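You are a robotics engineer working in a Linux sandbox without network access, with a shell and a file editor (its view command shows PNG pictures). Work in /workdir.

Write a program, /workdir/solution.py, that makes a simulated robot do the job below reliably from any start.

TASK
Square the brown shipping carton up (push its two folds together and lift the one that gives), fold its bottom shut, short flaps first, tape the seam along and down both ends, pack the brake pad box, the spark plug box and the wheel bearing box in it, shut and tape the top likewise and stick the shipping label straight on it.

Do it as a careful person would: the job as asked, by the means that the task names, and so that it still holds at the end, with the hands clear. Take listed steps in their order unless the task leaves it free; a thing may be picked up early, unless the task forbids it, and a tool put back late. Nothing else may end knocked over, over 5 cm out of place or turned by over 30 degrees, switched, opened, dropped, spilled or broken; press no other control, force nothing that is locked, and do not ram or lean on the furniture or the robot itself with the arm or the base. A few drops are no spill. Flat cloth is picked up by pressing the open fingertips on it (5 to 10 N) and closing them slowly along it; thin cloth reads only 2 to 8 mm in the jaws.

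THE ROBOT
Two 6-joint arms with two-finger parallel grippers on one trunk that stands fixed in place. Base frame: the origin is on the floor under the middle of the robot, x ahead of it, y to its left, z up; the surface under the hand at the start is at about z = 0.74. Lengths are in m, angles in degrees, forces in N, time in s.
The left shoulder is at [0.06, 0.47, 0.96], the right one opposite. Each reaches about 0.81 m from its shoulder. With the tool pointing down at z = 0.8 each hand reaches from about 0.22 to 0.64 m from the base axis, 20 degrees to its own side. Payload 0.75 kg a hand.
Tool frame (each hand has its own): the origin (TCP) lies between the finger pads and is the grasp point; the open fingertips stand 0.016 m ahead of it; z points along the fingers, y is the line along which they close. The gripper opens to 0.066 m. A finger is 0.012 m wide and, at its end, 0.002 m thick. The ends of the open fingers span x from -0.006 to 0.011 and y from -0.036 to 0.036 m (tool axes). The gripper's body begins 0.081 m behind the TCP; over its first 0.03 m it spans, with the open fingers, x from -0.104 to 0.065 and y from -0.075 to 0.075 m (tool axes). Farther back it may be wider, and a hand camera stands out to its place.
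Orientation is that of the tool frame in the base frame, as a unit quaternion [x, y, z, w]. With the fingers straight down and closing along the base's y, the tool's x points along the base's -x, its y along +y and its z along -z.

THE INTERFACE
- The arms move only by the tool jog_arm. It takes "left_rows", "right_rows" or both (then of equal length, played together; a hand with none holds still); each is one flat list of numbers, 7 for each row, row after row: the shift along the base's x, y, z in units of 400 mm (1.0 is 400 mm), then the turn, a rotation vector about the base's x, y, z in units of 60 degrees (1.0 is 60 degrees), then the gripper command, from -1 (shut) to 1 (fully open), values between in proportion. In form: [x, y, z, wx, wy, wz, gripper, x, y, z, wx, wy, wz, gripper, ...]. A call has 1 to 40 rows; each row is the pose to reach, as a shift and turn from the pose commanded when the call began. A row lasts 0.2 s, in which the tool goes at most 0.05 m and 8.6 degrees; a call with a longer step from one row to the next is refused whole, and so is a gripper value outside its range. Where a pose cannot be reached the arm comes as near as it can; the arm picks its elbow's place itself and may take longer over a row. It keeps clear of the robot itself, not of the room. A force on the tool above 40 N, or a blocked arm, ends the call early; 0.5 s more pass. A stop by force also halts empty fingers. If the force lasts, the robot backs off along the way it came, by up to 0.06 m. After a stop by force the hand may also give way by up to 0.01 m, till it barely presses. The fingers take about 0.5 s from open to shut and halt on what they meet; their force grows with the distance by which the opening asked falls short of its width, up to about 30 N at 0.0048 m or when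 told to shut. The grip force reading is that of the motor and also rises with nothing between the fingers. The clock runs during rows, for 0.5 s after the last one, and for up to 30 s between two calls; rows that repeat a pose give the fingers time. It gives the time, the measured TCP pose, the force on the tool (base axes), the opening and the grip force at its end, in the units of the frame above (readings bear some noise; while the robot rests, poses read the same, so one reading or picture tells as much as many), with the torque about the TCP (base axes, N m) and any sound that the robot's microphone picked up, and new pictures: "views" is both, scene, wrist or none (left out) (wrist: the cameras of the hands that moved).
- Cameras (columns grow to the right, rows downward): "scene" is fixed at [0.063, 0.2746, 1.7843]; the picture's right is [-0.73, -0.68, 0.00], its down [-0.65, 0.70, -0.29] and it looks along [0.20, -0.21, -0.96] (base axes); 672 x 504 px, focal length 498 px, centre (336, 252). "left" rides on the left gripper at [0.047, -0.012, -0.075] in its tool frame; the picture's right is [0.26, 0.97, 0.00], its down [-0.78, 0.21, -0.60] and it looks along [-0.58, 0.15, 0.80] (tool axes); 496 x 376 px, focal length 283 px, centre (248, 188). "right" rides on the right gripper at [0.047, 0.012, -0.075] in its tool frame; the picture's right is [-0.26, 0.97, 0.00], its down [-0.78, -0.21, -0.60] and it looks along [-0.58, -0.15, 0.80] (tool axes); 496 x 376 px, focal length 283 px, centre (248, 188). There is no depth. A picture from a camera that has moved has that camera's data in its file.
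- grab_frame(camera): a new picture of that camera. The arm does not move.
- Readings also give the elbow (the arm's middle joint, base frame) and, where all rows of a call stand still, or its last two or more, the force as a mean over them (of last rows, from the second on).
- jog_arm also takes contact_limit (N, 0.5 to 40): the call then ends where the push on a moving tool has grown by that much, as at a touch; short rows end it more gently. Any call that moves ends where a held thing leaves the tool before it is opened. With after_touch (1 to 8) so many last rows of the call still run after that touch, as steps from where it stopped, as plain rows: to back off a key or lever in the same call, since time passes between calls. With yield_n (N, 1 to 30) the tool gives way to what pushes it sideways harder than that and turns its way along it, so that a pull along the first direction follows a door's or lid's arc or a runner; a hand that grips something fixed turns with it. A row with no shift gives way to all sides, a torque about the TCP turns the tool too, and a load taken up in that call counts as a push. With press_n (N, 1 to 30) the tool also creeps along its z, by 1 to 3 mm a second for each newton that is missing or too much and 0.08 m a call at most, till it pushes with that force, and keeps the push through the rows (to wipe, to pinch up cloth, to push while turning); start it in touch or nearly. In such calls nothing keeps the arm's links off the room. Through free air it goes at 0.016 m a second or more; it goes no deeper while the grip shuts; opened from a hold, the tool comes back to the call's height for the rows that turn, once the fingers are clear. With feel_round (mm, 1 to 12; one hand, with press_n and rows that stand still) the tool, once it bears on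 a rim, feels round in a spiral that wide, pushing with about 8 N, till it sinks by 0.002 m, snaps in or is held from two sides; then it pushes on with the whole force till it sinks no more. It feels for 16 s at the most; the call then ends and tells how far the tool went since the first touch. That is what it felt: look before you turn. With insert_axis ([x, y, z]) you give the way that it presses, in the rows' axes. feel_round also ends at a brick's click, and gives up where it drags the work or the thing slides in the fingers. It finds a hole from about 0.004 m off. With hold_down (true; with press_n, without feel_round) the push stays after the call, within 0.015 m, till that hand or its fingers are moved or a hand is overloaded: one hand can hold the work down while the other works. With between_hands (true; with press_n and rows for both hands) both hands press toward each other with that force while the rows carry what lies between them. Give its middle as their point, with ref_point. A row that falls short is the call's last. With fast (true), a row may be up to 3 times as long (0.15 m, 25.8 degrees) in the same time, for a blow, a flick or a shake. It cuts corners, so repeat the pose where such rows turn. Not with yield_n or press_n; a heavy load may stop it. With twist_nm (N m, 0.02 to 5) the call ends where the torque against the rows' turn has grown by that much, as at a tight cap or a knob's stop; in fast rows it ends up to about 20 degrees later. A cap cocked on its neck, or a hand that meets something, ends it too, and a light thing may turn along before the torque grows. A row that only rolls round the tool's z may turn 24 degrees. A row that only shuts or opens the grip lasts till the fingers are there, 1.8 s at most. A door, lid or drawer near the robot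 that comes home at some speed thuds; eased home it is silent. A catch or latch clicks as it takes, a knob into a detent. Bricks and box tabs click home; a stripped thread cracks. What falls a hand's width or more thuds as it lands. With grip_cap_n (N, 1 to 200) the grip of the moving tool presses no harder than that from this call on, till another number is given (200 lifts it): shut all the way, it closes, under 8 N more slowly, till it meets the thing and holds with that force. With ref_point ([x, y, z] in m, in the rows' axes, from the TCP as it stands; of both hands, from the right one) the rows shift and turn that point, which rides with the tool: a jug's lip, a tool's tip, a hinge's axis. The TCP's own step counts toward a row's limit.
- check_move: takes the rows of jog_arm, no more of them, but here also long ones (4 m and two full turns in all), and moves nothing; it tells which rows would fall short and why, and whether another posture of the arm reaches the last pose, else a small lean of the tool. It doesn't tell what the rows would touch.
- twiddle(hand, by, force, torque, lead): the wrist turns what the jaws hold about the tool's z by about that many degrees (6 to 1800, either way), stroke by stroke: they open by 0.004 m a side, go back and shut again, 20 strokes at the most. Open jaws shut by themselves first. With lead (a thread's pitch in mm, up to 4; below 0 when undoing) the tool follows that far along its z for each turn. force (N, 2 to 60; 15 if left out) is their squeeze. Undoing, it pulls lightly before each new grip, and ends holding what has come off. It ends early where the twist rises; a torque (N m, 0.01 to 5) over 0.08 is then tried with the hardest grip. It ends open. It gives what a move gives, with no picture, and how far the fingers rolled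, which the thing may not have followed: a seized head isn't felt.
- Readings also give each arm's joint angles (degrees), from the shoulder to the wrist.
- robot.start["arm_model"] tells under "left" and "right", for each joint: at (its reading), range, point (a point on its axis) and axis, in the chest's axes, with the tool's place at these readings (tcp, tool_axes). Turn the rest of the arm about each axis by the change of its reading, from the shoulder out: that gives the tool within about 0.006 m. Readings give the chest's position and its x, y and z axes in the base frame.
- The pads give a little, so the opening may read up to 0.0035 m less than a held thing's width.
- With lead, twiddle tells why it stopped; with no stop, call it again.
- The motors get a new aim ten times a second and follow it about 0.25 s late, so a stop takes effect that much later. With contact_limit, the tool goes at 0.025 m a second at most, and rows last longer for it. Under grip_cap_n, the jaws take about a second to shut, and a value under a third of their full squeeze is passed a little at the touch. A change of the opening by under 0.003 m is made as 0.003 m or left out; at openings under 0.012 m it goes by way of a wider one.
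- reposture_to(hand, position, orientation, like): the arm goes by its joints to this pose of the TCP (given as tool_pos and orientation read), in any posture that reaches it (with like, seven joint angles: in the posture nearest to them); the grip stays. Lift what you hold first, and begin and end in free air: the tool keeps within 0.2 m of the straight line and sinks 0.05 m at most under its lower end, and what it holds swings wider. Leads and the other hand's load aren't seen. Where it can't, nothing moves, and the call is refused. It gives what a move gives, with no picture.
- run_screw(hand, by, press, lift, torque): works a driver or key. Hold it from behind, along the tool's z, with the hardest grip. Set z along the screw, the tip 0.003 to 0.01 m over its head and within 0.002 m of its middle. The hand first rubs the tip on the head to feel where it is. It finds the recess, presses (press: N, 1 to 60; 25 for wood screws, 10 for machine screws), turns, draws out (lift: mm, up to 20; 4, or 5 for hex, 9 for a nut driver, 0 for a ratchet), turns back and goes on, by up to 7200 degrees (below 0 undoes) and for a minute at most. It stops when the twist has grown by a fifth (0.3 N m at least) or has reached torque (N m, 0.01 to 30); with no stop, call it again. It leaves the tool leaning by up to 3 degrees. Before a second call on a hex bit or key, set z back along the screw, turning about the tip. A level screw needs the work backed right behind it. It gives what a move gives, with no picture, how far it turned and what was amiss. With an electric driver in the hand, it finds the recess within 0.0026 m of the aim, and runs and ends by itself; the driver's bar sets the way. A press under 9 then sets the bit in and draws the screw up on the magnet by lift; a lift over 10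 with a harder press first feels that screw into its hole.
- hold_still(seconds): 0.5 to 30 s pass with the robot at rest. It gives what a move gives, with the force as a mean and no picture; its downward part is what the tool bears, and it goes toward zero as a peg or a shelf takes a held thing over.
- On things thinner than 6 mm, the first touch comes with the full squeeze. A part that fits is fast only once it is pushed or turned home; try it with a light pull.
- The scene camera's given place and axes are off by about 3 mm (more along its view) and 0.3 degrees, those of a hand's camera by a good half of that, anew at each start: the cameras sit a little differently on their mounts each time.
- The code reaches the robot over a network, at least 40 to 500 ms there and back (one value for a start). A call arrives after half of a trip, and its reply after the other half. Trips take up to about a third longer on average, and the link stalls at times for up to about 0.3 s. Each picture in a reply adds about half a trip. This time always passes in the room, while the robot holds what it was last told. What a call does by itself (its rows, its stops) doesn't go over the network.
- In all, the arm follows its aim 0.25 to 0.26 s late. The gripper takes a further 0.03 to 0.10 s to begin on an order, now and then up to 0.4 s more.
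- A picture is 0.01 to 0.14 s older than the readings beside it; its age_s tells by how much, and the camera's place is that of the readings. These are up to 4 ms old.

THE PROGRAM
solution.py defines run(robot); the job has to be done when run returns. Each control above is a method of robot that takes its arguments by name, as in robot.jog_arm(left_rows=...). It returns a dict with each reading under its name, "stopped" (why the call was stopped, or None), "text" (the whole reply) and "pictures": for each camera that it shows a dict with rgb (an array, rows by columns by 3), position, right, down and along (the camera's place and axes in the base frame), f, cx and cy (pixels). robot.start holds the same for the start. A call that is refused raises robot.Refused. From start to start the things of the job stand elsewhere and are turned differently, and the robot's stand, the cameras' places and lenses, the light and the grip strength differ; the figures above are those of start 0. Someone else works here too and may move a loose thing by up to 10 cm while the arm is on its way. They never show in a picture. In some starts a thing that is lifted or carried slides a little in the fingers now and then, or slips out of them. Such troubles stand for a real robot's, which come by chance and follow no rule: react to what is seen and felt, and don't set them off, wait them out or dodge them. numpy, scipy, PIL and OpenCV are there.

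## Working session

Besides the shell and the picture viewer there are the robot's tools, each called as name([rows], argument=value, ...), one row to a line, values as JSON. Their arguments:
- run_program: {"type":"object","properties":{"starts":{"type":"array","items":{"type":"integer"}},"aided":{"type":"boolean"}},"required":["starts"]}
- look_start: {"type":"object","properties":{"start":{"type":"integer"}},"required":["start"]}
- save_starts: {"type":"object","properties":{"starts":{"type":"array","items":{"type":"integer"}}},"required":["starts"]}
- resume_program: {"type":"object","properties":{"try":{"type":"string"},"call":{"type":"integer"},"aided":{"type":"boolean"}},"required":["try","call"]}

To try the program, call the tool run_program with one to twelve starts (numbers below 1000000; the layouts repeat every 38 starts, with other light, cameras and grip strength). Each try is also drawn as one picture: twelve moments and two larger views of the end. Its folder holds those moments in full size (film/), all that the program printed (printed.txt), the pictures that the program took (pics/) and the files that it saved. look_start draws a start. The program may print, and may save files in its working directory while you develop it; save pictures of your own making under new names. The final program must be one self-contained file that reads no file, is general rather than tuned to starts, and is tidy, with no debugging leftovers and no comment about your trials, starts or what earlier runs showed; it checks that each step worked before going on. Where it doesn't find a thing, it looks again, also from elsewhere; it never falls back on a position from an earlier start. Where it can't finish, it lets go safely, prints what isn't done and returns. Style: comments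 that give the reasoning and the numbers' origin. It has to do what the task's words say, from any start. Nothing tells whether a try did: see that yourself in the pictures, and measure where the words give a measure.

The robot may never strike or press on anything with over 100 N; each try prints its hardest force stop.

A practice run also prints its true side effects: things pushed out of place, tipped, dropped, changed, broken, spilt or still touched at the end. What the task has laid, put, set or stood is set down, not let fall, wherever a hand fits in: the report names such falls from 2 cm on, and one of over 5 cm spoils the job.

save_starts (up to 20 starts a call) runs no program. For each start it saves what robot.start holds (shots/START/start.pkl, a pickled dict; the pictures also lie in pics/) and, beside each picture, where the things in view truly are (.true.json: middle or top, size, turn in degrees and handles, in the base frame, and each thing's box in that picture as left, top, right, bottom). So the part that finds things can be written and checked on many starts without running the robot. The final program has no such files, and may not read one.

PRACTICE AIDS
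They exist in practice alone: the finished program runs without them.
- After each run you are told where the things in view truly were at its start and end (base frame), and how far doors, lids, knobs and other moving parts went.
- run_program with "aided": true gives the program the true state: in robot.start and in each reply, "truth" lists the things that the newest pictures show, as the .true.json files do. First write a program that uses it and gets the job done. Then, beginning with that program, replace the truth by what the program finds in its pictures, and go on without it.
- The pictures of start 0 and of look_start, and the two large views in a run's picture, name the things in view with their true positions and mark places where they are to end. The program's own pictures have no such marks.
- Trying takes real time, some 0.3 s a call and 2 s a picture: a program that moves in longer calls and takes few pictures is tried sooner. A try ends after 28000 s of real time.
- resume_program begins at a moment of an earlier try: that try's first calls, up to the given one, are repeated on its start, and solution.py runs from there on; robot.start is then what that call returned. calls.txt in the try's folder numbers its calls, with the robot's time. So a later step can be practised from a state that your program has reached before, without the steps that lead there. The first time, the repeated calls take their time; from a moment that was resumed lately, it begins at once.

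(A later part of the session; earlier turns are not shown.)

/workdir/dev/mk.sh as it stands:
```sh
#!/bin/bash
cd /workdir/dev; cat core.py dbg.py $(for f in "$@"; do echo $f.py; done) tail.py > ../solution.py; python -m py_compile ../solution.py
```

```bash
cd /workdir; ls; ls src dev; wc -l src/*.py
```

```text
__pycache__
dev
pics
runs
shots
solution.py
src
start0
dev:
core.py
dbg.py
dbg_geo.py
e1.py
e10.py
e11.py
e12.py
e13.py
e13_plough.py
e14.py
e15.py
e16.py
e17.py
e18.py
e19.py
e2.py
e20.py
e21.py
e22.py
e23.py
e24.py
e25.py
e26.py
e27.py
e3.py
e4.py
e5.py
e6.py
e7.py
e8.py
e9.py
face.py
k1.py
k2.py
kin.py
last.sh
layouts.py
lib0.py
lst.sh
mk.sh
mock.py
mont.py
p4_old.py
probe.pkl
reach.py
tail.py
tapelib.py
vis.py

src:
dbg.py
dbg_eyes.py
mk.sh
p1_arms.py
p2_things.py
p3_eyes.py
p4_job.py
   35 src/dbg.py
   43 src/dbg_eyes.py
  347 src/p1_arms.py
  104 src/p2_things.py
  240 src/p3_eyes.py
  613 src/p4_job.py
 1382 total
```

```bash
cd /workdir; cat src/p1_arms.py
```

```text
import math
import re
from collections import namedtuple

import cv2
import numpy as np
from scipy import ndimage, optimize
from scipy.spatial.transform import Rotation

X, Y, Z = np.eye(3)
TABLE = 0.74
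OPEN = 0.066


class Trouble(Exception):
    """A step did not go as it should."""


class Halted(Trouble):
    """The robot ended a move early."""


# ------------------------------------------------------------------ geometry

def unit(v):
    return np.asarray(v, float) / np.linalg.norm(v)


def rot(axis, degrees):
    return Rotation.from_rotvec(unit(axis) * math.radians(degrees)).as_matrix()


def sin(degrees):
    return math.sin(math.radians(degrees))


def cos(degrees):
    return math.cos(math.radians(degrees))


def heading(degrees):
    return np.array([cos(degrees), sin(degrees), 0.0])


def azimuth(v):
    return math.degrees(math.atan2(v[1], v[0]))


def wrap(degrees, period=360.0):
    return (degrees + period / 2) % period - period / 2


def turn_between(a, b):
    """Rotation vector, in degrees, that takes orientation a to b."""
    return np.degrees(Rotation.from_matrix(b @ a.T).as_rotvec())


def turned(axes, by):
    return Rotation.from_rotvec(np.radians(by)).as_matrix() @ axes


DOWN = np.diag([-1.0, 1.0, -1.0])
TIP = np.array([0.0, 0.0, 0.0155])      # the ends of the shut fingers, in the tool frame


def tilt(toward, lean, roll=0.0):
    """Fingers leaning off straight down so that they point toward an azimuth.
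    Roll 0: jaws side by side, camera underneath; +-90: one jaw over the other."""
    return rot(Z, toward) @ rot(Y, -lean) @ DOWN @ rot(Z, roll)


def at(point, axes, offset=TIP):
    """The tool pose that puts a point of the tool at a place."""
    return np.asarray(point, float) - axes @ offset, axes


def jaw(axes, toward, back=0.0, opening=OPEN):
    """The tool-frame place of the end of that open finger which lies toward a direction;
    with back, of a point that far up its outer face, which slopes by 24 degrees."""
    return np.array([0, (opening / 2 + 0.445 * back) * np.sign(axes[:, 1] @ toward), TIP[2] - back])


# ------------------------------------------------------------------ the arms

# Link lengths and joint ranges as robot.start["arm_model"] gives them.
UPPER, FORE, HAND, ELBOW_OFFSET = 0.3059, 0.300, 0.1998, 11.31
JOINT_RANGE = np.array([[-175, 175], [-104, 70], [2, 178], [-175, 175], [-105, 126], [-175, 175]])
# How far each joint stays behind its command by friction (degrees) and how far it gives
# (degrees per N m). These and the weights in Arm.sag are fitted to the joints' readings.
FRICTION = np.array([0.27, 0.50, 0.42, 0.11, 0.11, 0.28])
SOFTNESS = np.array([0.82, 0.30, 0.30, 0.75, 0.30, 2.0])


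def joint_room(q):
    return np.minimum(q - JOINT_RANGE[:, 0], JOINT_RANGE[:, 1] - q).min()


class Arm:
    """One arm's readings, and a model of it that tells which command brings the tool to a pose
    with a given push. The joints are so soft (up to 6 mm for each newton) that a push is best
    made by adding the joints' give to the command."""

    def __init__(self, name, reading):
        self.name = name
        self.side = 1 if name == 'left' else -1
        self.shoulder = np.array([0.06, 0.47 * self.side, 0.96])
        self.read(reading)
        self.grip = self.width
        self.slack = np.zeros(6)
        self.push = np.zeros(3)         # the force that the tool is to exert,
        self.contact = TIP              # at this point of the tool
        self.load, self.load_at = 0.0, np.zeros(3)
        self.holding = None
        self.learn()

    def read(self, reading):
        self.pos = np.array(reading[self.name + '_tool_pos'], float)
        self.axes = Rotation.from_quat(reading[self.name + '_orientation']).as_matrix()
        self.force = np.array(reading[self.name + '_wrist_force'], float)
        self.width = reading[self.name + '_width']
        q = np.delete(reading[self.name + '_joint angles'], 2).astype(float)
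        q[[0, 3, 5]] *= -self.side      # the left arm counts its rolling joints the other way
        self.joints = self.inverse(self.pos, self.axes, q)

    def point(self):
        return self.pos + self.axes @ self.contact

    def lag(self):
        """How far the contact point stays behind its aim."""
        return self.aim[0] + self.aim[1] @ self.contact - self.point()

    def forward(self, q):
        waist = rot(Z, q[0])
        fore = waist @ rot(Y, q[1] + q[2])
        axes = fore @ rot(Z, q[3]) @ rot(Y, q[4]) @ rot(Z, q[5])
        elbow = self.shoulder + UPPER * (waist @ rot(Y, q[1] + ELBOW_OFFSET))[:, 2]
        return elbow + FORE * fore[:, 2] + HAND * axes[:, 2], axes

    def inverse(self, pos, axes, near=None):
        w = pos - HAND * axes[:, 2] - self.shoulder
        d = min(np.linalg.norm(w), UPPER + FORE - 1e-6)
        waist = azimuth(w)
        pitch = math.degrees(math.atan2(math.hypot(w[0], w[1]), w[2]))
        upper = pitch - math.degrees(math.acos((UPPER ** 2 + d * d - FORE ** 2) / (2 * UPPER * d)))
        fore = pitch + math.degrees(math.acos((FORE ** 2 + d * d - UPPER ** 2) / (2 * FORE * d)))
        m = (rot(Z, waist) @ rot(Y, fore)).T @ axes
        wrist = np.degrees([math.atan2(m[1, 2], m[0, 2]), math.acos(np.clip(m[2, 2], -1, 1)),
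                            math.atan2(m[2, 1], -m[2, 0])])
        if near is not None:            # the wrist reaches each orientation in two ways
            both = [near[3:] + wrap(c - near[3:]) for c in (wrist, wrist * [1, -1, 1] + [180, 0, 180])]
            wrist = min(both, key=lambda c: np.abs(c - near[3:]).sum())
        return np.r_[waist, upper - ELBOW_OFFSET, fore - upper + ELBOW_OFFSET, wrist]

    def posture(self, poses):
        """The joint angles for the first of these poses from which the arm can follow them all,
        and the room in degrees that is left to the joints' ends on the way."""
        q = self.inverse(*poses[0][:2])
        choices = []
        for first in (q, np.r_[q[:3], wrap(q[3:] * [1, -1, 1] + [180, 0, 180])]):
            now, room = first, np.inf
            for pose in poses:
                now = self.inverse(*pose[:2], now)
                room = min(room, joint_room(now))
            choices.append((first, room))
        return min(choices, key=lambda c: abs(c[0][3]) + 50 * max(0, 8 - c[1]))

    def sag(self, q):
        """Degrees to add to each joint to make up for the arm's weight."""
        upper, fore, roll, bend = q[1] + ELBOW_OFFSET, q[1] + q[2], q[3], q[4]
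        elbow, wrist = UPPER * sin(upper), FORE * sin(fore)
        hand = HAND * (sin(fore) * cos(bend) + cos(fore) * cos(roll) * sin(bend))
        return np.array([0, -2.9 * elbow - 1.8 * wrist - 1.3 * hand, -1.8 * wrist - 1.0 * hand,
                         2.5 * HAND * sin(fore) * sin(roll) * sin(bend),
                         -1.6 * HAND * (cos(fore) * sin(bend) + sin(fore) * cos(roll) * cos(bend)), 0])

    def levers(self, q, offset):
        """Metres that a point of the tool moves for a radian of each joint."""
        places = np.array([pos + axes @ offset for pos, axes in map(self.forward, q + 0.01 * np.eye(7, 6, -1))])
        return (places[1:] - places[0]) / math.radians(0.01)

    def give(self):
        """Metres that the contact point gives for each newton, as a matrix."""
        levers = self.levers(self.joints, self.contact)
        return levers.T @ np.diag(np.radians(SOFTNESS)) @ levers

    def lead(self, q, slack, push):
        """The command under which the joints come to rest at q."""
        q = q + self.sag(q) + slack
        if push.any():
            q = q + SOFTNESS * (self.levers(q, self.contact) @ push)
        if self.load:
            q = q + SOFTNESS * self.levers(q, self.load_at)[:, 2] * self.load
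        return self.forward(q)

    def steps(self, path):
        """Commands for a dense path of (pos, axes, opening, push)."""
        before, slack, out = self.inverse(*self.aim, self.joints), self.slack, []
        for pos, axes, grip, push in path:
            q = np.clip(self.inverse(pos, axes, before), JOINT_RANGE[:, 0] + 1, JOINT_RANGE[:, 1] - 1)
            if np.abs(q - self.inverse(pos, axes, before)).max() > 1: CLIPS.append((self.name, np.round(self.inverse(pos, axes, before))))  # DEBUG
            slack = np.clip(slack + 15 * (q - before), -FRICTION, FRICTION)
            before = q
            out.append((*self.lead(q, slack, push), grip, push, slack, (pos, axes)))
        return out

    def way_to(self, pos, q):
        """Poses that take the tool to a place in a straight line while the wrist's joints turn
        evenly to those of q. Unlike an even turn of the tool, this can pass a straight wrist."""
        start = now = self.inverse(*self.aim, self.joints)
        count = math.ceil(max(np.abs(q - start).sum() / 9, np.linalg.norm(pos - self.aim[0]) / 0.04, 1))
        poses = []
        for f in np.arange(1, count + 1) / count:
            even = start + f * (q - start)
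            now = even.copy()
            for _ in range(4):
                miss = self.aim[0] + f * (pos - self.aim[0]) - self.forward(now)[0]
                levers = self.levers(now, np.zeros(3))[:3]
                now[:3] += np.degrees(np.linalg.solve(levers @ levers.T + 0.002 * np.eye(3), levers @ miss))
                now = np.clip(now, np.minimum(even, JOINT_RANGE[:, 0] + 20), np.maximum(even, JOINT_RANGE[:, 1] - 20))
            poses.append(self.forward(now))
        return poses

    def learn(self):
        """In free air, whatever is left between aim and reading is an error in the estimate of
        the robot's command, from which all rows count."""
        self.command = self.lead(self.joints, self.slack, self.push)
        self.aim = (self.pos, self.axes)

    def rebase(self):
        """After a stop the robot takes the measured pose as its command."""
        self.command = self.aim = (self.pos, self.axes)
        self.push = np.zeros(3)
        self.slack = np.clip(-self.sag(self.joints), -FRICTION, FRICTION)


class Rig:
    """Moves both arms along waypoints (pos, axes, opening, push); None keeps a value."""

    def __init__(self, robot):
        self.robot = robot
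        self.left, self.right = self.arms = Arm('left', robot.start), Arm('right', robot.start)
        self.heard = []
        self.time = robot.start['time_s']  # DEBUG

    def note(self, reading):
        for arm in self.arms:
            arm.read(reading)
        self.heard += re.findall(r'\w+', ' '.join(re.findall(r'heard: (.*)', reading['text'])))
        self.time = reading['time_s']  # DEBUG
        remark(reading)  # DEBUG

    def move(self, paths, speed=0.15, turn=35.0, touching=False, wait=0, **options):
        paths = {a: [w] if isinstance(w, tuple) else list(w) for a, w in paths.items()}
        dense = {a: [] for a in paths}
        now = {a: (*a.aim, a.grip, a.push) for a in paths}
        for i in range(max(map(len, paths.values()))):
            goal = {a: tuple(old if new is None else np.asarray(new, float)
                             for old, new in zip(now[a], (*w[min(i, len(w) - 1)], None, None, None)))
                    for a, w in paths.items()}
            turns = {a: turn_between(now[a][1], goal[a][1]) for a in paths}
            seconds = max(max(np.linalg.norm(goal[a][0] - now[a][0]) / speed, np.linalg.norm(turns[a]) / turn,
                              np.linalg.norm(goal[a][3] - now[a][3]) / 15) for a in paths)
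            count = max(1, math.ceil(seconds / 0.2 - 1e-6))
            for a in paths:
                for f in np.arange(1, count + 1) / count:
                    pos, grip, push = (now[a][k] + f * (goal[a][k] - now[a][k]) for k in (0, 2, 3))
                    dense[a].append((pos, turned(now[a][1], f * turns[a]), grip, push))
            now = goal
        self.play({a: a.steps(dense[a] + dense[a][-1:] * wait) for a in paths}, options)
        if not touching:
            for a in paths:
                a.learn()

    def play(self, wanted, options):
        clips()  # DEBUG
        steps, last = {a: [] for a in wanted}, {a: a.command for a in wanted}
        for row in zip(*wanted.values()):       # a row may be 0.05 m and 8.6 degrees long
            row = dict(zip(wanted, row))
            turns = {a: turn_between(last[a][1], row[a][1]) for a in row}
            count = max(math.ceil(max(np.linalg.norm(row[a][0] - last[a][0]) / 0.049,
                                      np.linalg.norm(turns[a]) / 8.5, 0.1)) for a in row)
            for a in row:
                steps[a] += [(last[a][0] + f * (row[a][0] - last[a][0]), turned(last[a][1], f * turns[a]), *row[a][2:])
                             for f in np.arange(1, count + 1) / count]
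            last = row
        total, first = len(next(iter(steps.values()))), 0
        while first < total:
            end = first + 1                     # a call takes 40 rows, and turns of under 180 degrees
            while end < min(total, first + 40) and all(
                    np.linalg.norm(turn_between(a.command[1], steps[a][end][1])) < 170 for a in steps):
                end += 1
            rows = {a.name + '_rows': [float(x) for pos, axes, grip, *_ in steps[a][first:end]
                                       for x in (*(pos - a.command[0]) / 0.4, *turn_between(a.command[1], axes) / 60,
                                                 np.clip(2 * grip / OPEN - 1, -1, 1))] for a in steps}
            reading = self.robot.jog_arm(**rows, **options)
            self.note(reading)
            for a in steps:
                pos, axes, a.grip, a.push, a.slack, a.aim = steps[a][end - 1]
                a.command = (pos, axes)
            if reading['stopped']:
                for a in steps:
                    a.rebase()
                why = str(reading['stopped'])
                if 'left the tool' in why and not any(a.holding and a.name + ' hand' in why for a in steps):
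                    row = first + int(re.search(r'row (\d+)', why).group(1)) - 1    # nothing was meant to be held
                    return self.play({a: steps[a][min(row, total - 1):] for a in steps}, options)
                raise Halted(why)
            if 'out of reach' in reading['text']:
                for a in steps:
                    a.push = np.zeros(3)
                    a.learn()
                raise Halted(re.search(r'.*out of reach.*', reading['text']).group())
            first = end

    def travel(self, goals):
        """Go through free air to the first of each arm's poses, in a posture that suits them all."""
        goals = {a: [g] if isinstance(g, tuple) else g for a, g in goals.items()}
        postures = {a: a.posture(g)[0] for a, g in goals.items()}
        self.move({a: [(*pose, *g[0][2:3]) for pose in a.way_to(g[0][0], postures[a])] for a, g in goals.items()},
                  speed=0.25, turn=42)
        for a, q in postures.items():
            if abs(q[4]) > 15 and abs(a.joints[3] - q[3]) > 90:     # the wrist went round the other way
                print('REPOSTURE', a.name, np.round(a.joints), np.round(q))  # DEBUG
                self.note(self.robot.reposture_to(
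                    hand=a.name, position=a.command[0].tolist(), orientation=Rotation.from_matrix(a.command[1]).as_quat().tolist(),
                    like=np.insert(q * [-a.side, 1, 1, -a.side, 1, -a.side], 2, 0).tolist()))
                a.learn()

    def place(self, paths, within=0.0012, **options):
        """Move through free air, and correct until the readings are on the last waypoint."""
        self.move(paths, **options)
        goals = {a: (w if isinstance(w, tuple) else w[-1])[:2] for a, w in paths.items()}
        for _ in range(3):
            off = {a: g for a, g in goals.items() if np.linalg.norm(g[0] - a.pos) > within}
            if off:
                self.move(off)

    def grip(self, arm, opening, newtons=200):
        self.move({arm: (None, None, opening)}, touching=True, wait=6 if newtons < 200 else 4, grip_cap_n=newtons)

    def wait(self, seconds):
        self.note(self.robot.hold_still(seconds=seconds))

    def look(self, camera='scene'):
        reading = self.robot.grab_frame(camera=camera)
        self.last = reading  # DEBUG
        return reading['pictures'][camera]
```

```bash
cd /workdir; cat src/p2_things.py; cat src/mk.sh
```

```text
# ------------------------------------------------------------------ the things

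# The carton, measured in pictures: half the distances between its hinges, the height of its
# walls, the depth of its flaps and the thickness of its board.
HALF_LONG, HALF_WIDE, WALL, FLAP, BOARD = 0.120, 0.085, 0.101, 0.086, 0.004
# Heights of the long flaps' hinges while it stands on its open top flaps, and on its shut bottom.
BOTTOM_UP, UPRIGHT = TABLE + FLAP + WALL + 0.0005, TABLE + WALL + 0.002
FLOOR = TABLE + 2 * BOARD
BOXES = {'brake pad box': (0.082, 0.052, 0.030), 'spark plug box': (0.088, 0.044, 0.024),
         'wheel bearing box': (0.054, 0.054, 0.024)}
FLAT_SPAN, FLAT_DEPTH = HALF_LONG + HALF_WIDE, WALL / 2 + FLAP     # half its size while it lies flat
LABEL, FEEDER, FEEDER_BEHIND = (0.114, 0.076), (0.118, 0.120, 0.075), 0.026
# The tape gun lies on its side plate. Its frame: x from the handle to the head, z up.
GUN_MIDDLE = TABLE + 0.029
GUN_GRIP, GUN_ROLLER, GUN_WEIGHT = np.array([-0.042, -0.017, -0.002]), np.array([0.1415, -0.0485, 0]), 3.3
GUN_HUB, HUB_RADIUS, ROLLER_RADIUS, TAPE_WIDTH = (0.037, 0.008), 0.037, 0.012, 0.048


class Spot:
    """Where a thing stands: its middle and the azimuth of its length. Called with distances
    along it and across it and a height, it gives that point."""

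    def __init__(self, centre, yaw):
        self.centre, self.yaw = np.array([centre[0], centre[1], 0.0]), yaw
        self.u, self.v = heading(yaw), heading(yaw + 90)

    def __call__(self, along, across, height):
        return self.centre + along * self.u + across * self.v + height * Z

    def __repr__(self):  # DEBUG
        return f'({self.centre[0]:.4f},{self.centre[1]:.4f},{self.yaw:.1f})'  # DEBUG

    def moved(self, along, across=0.0, turn=0.0):
        return Spot(self(along, across, 0), self.yaw + turn)

    def toward(self, other, share):
        return Spot(self.centre + share * (other.centre - self.centre), self.yaw + share * (other.yaw - self.yaw))

    def facing(self, yaw, period=180):
        """The same place, named by that one of its equal turns which is nearest to yaw."""
        return Spot(self.centre, yaw + wrap(self.yaw - yaw, period))


def on_flap(carton, out, hinge, angle, radius, gap=BOARD):
    """A point just outside the flap on the side toward out, and the flap's normal there.
    The angle counts inward from upright. The short flaps hinge one board lower."""
    short = abs(out @ carton.u) > 0.5
    normal = sin(angle) * Z + cos(angle) * out
    point = carton(0, 0, hinge - BOARD * short) + (HALF_LONG if short else HALF_WIDE) * out
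    return point + radius * (cos(angle) * Z - sin(angle) * out) + gap * normal, normal


def corners(x, y, z):
    return np.array(np.meshgrid(x, y, z)).reshape(3, -1).T


def hand_shape(opening):
    """Points on the hand, in the tool frame: the tapering fingers, their rail, the motor and
    the two lumps beside it."""
    fingers = [corners([-0.006 - 0.25 * b, 0.002, 0.009 + 0.25 * b], np.outer([-1, 1], [opening / 2, opening / 2 + 0.003 + 0.42 * b]),
                       [TIP[2] - b]) for b in np.linspace(0, 0.07, 6)]
    return np.vstack(fingers + [corners([-0.025, 0, 0.025], np.linspace(-0.075, 0.075, 7), [-0.081, -0.106]),
                                corners([-0.104, -0.082, -0.06], [-0.021, 0.021], [-0.105, -0.135]),
                                corners([0.037, 0.062], [-0.025, 0, 0.025], [-0.065, -0.088]),
                                corners([-0.032, 0.032], [-0.032, 0.032], [-0.14, -0.18, -0.225])])


class Block:
    """A box-shaped obstacle."""

    def __init__(self, spot, length, width, top, foot=TABLE):
        self.middle = spot(0, 0, (top + foot) / 2)
        self.axes = np.c_[spot.u, spot.v, Z]
        self.half = np.array([length, width, top - foot]) / 2

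    def distance(self, points):
        """From the nearest of these points; below zero inside."""
        beyond = np.abs((points - self.middle) @ self.axes) - self.half
        return (np.linalg.norm(np.maximum(beyond, 0), axis=-1) + np.minimum(beyond.max(axis=-1), 0)).min()


PLATFORM = Block(Spot((-0.14, 0), 0), 0.6, 1.6, 0.83)      # the robot's own


def blocks(name, spot):
    """The room that a thing takes up."""
    if name in BOXES:
        return [Block(spot, *BOXES[name][:2], TABLE + BOXES[name][2])]
    if name == 'label':
        return [Block(spot, *LABEL, TABLE + FEEDER[2], TABLE + FEEDER[2] - 0.002),
                Block(spot.moved(FEEDER_BEHIND), *FEEDER[:2], TABLE + FEEDER[2])]
    top = 2 * GUN_MIDDLE - TABLE
    return [Block(spot.moved(-0.089, -0.017), 0.128, 0.024, GUN_MIDDLE + 0.013), Block(spot.moved(0.12, -0.03), 0.07, 0.066, top)] + [
        Block(spot.moved(*GUN_HUB, turn), 0.104, 0.058, top) for turn in (0, 60, 120)]


def clearance(points, obstacles):
    return min(block.distance(points) for block in obstacles)


def hand_points(pos, axes, opening=OPEN, *_):
    return pos + hand_shape(opening) @ axes.T
#!/bin/bash
# mk.sh main.py : debug build
cd /workdir/src; cat p1_arms.py dbg.py p2_things.py $(ls p3_*.py 2>/dev/null) p4_job.py dbg_eyes.py "$@" > ../solution.py; python -m py_compile ../solution.py
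```

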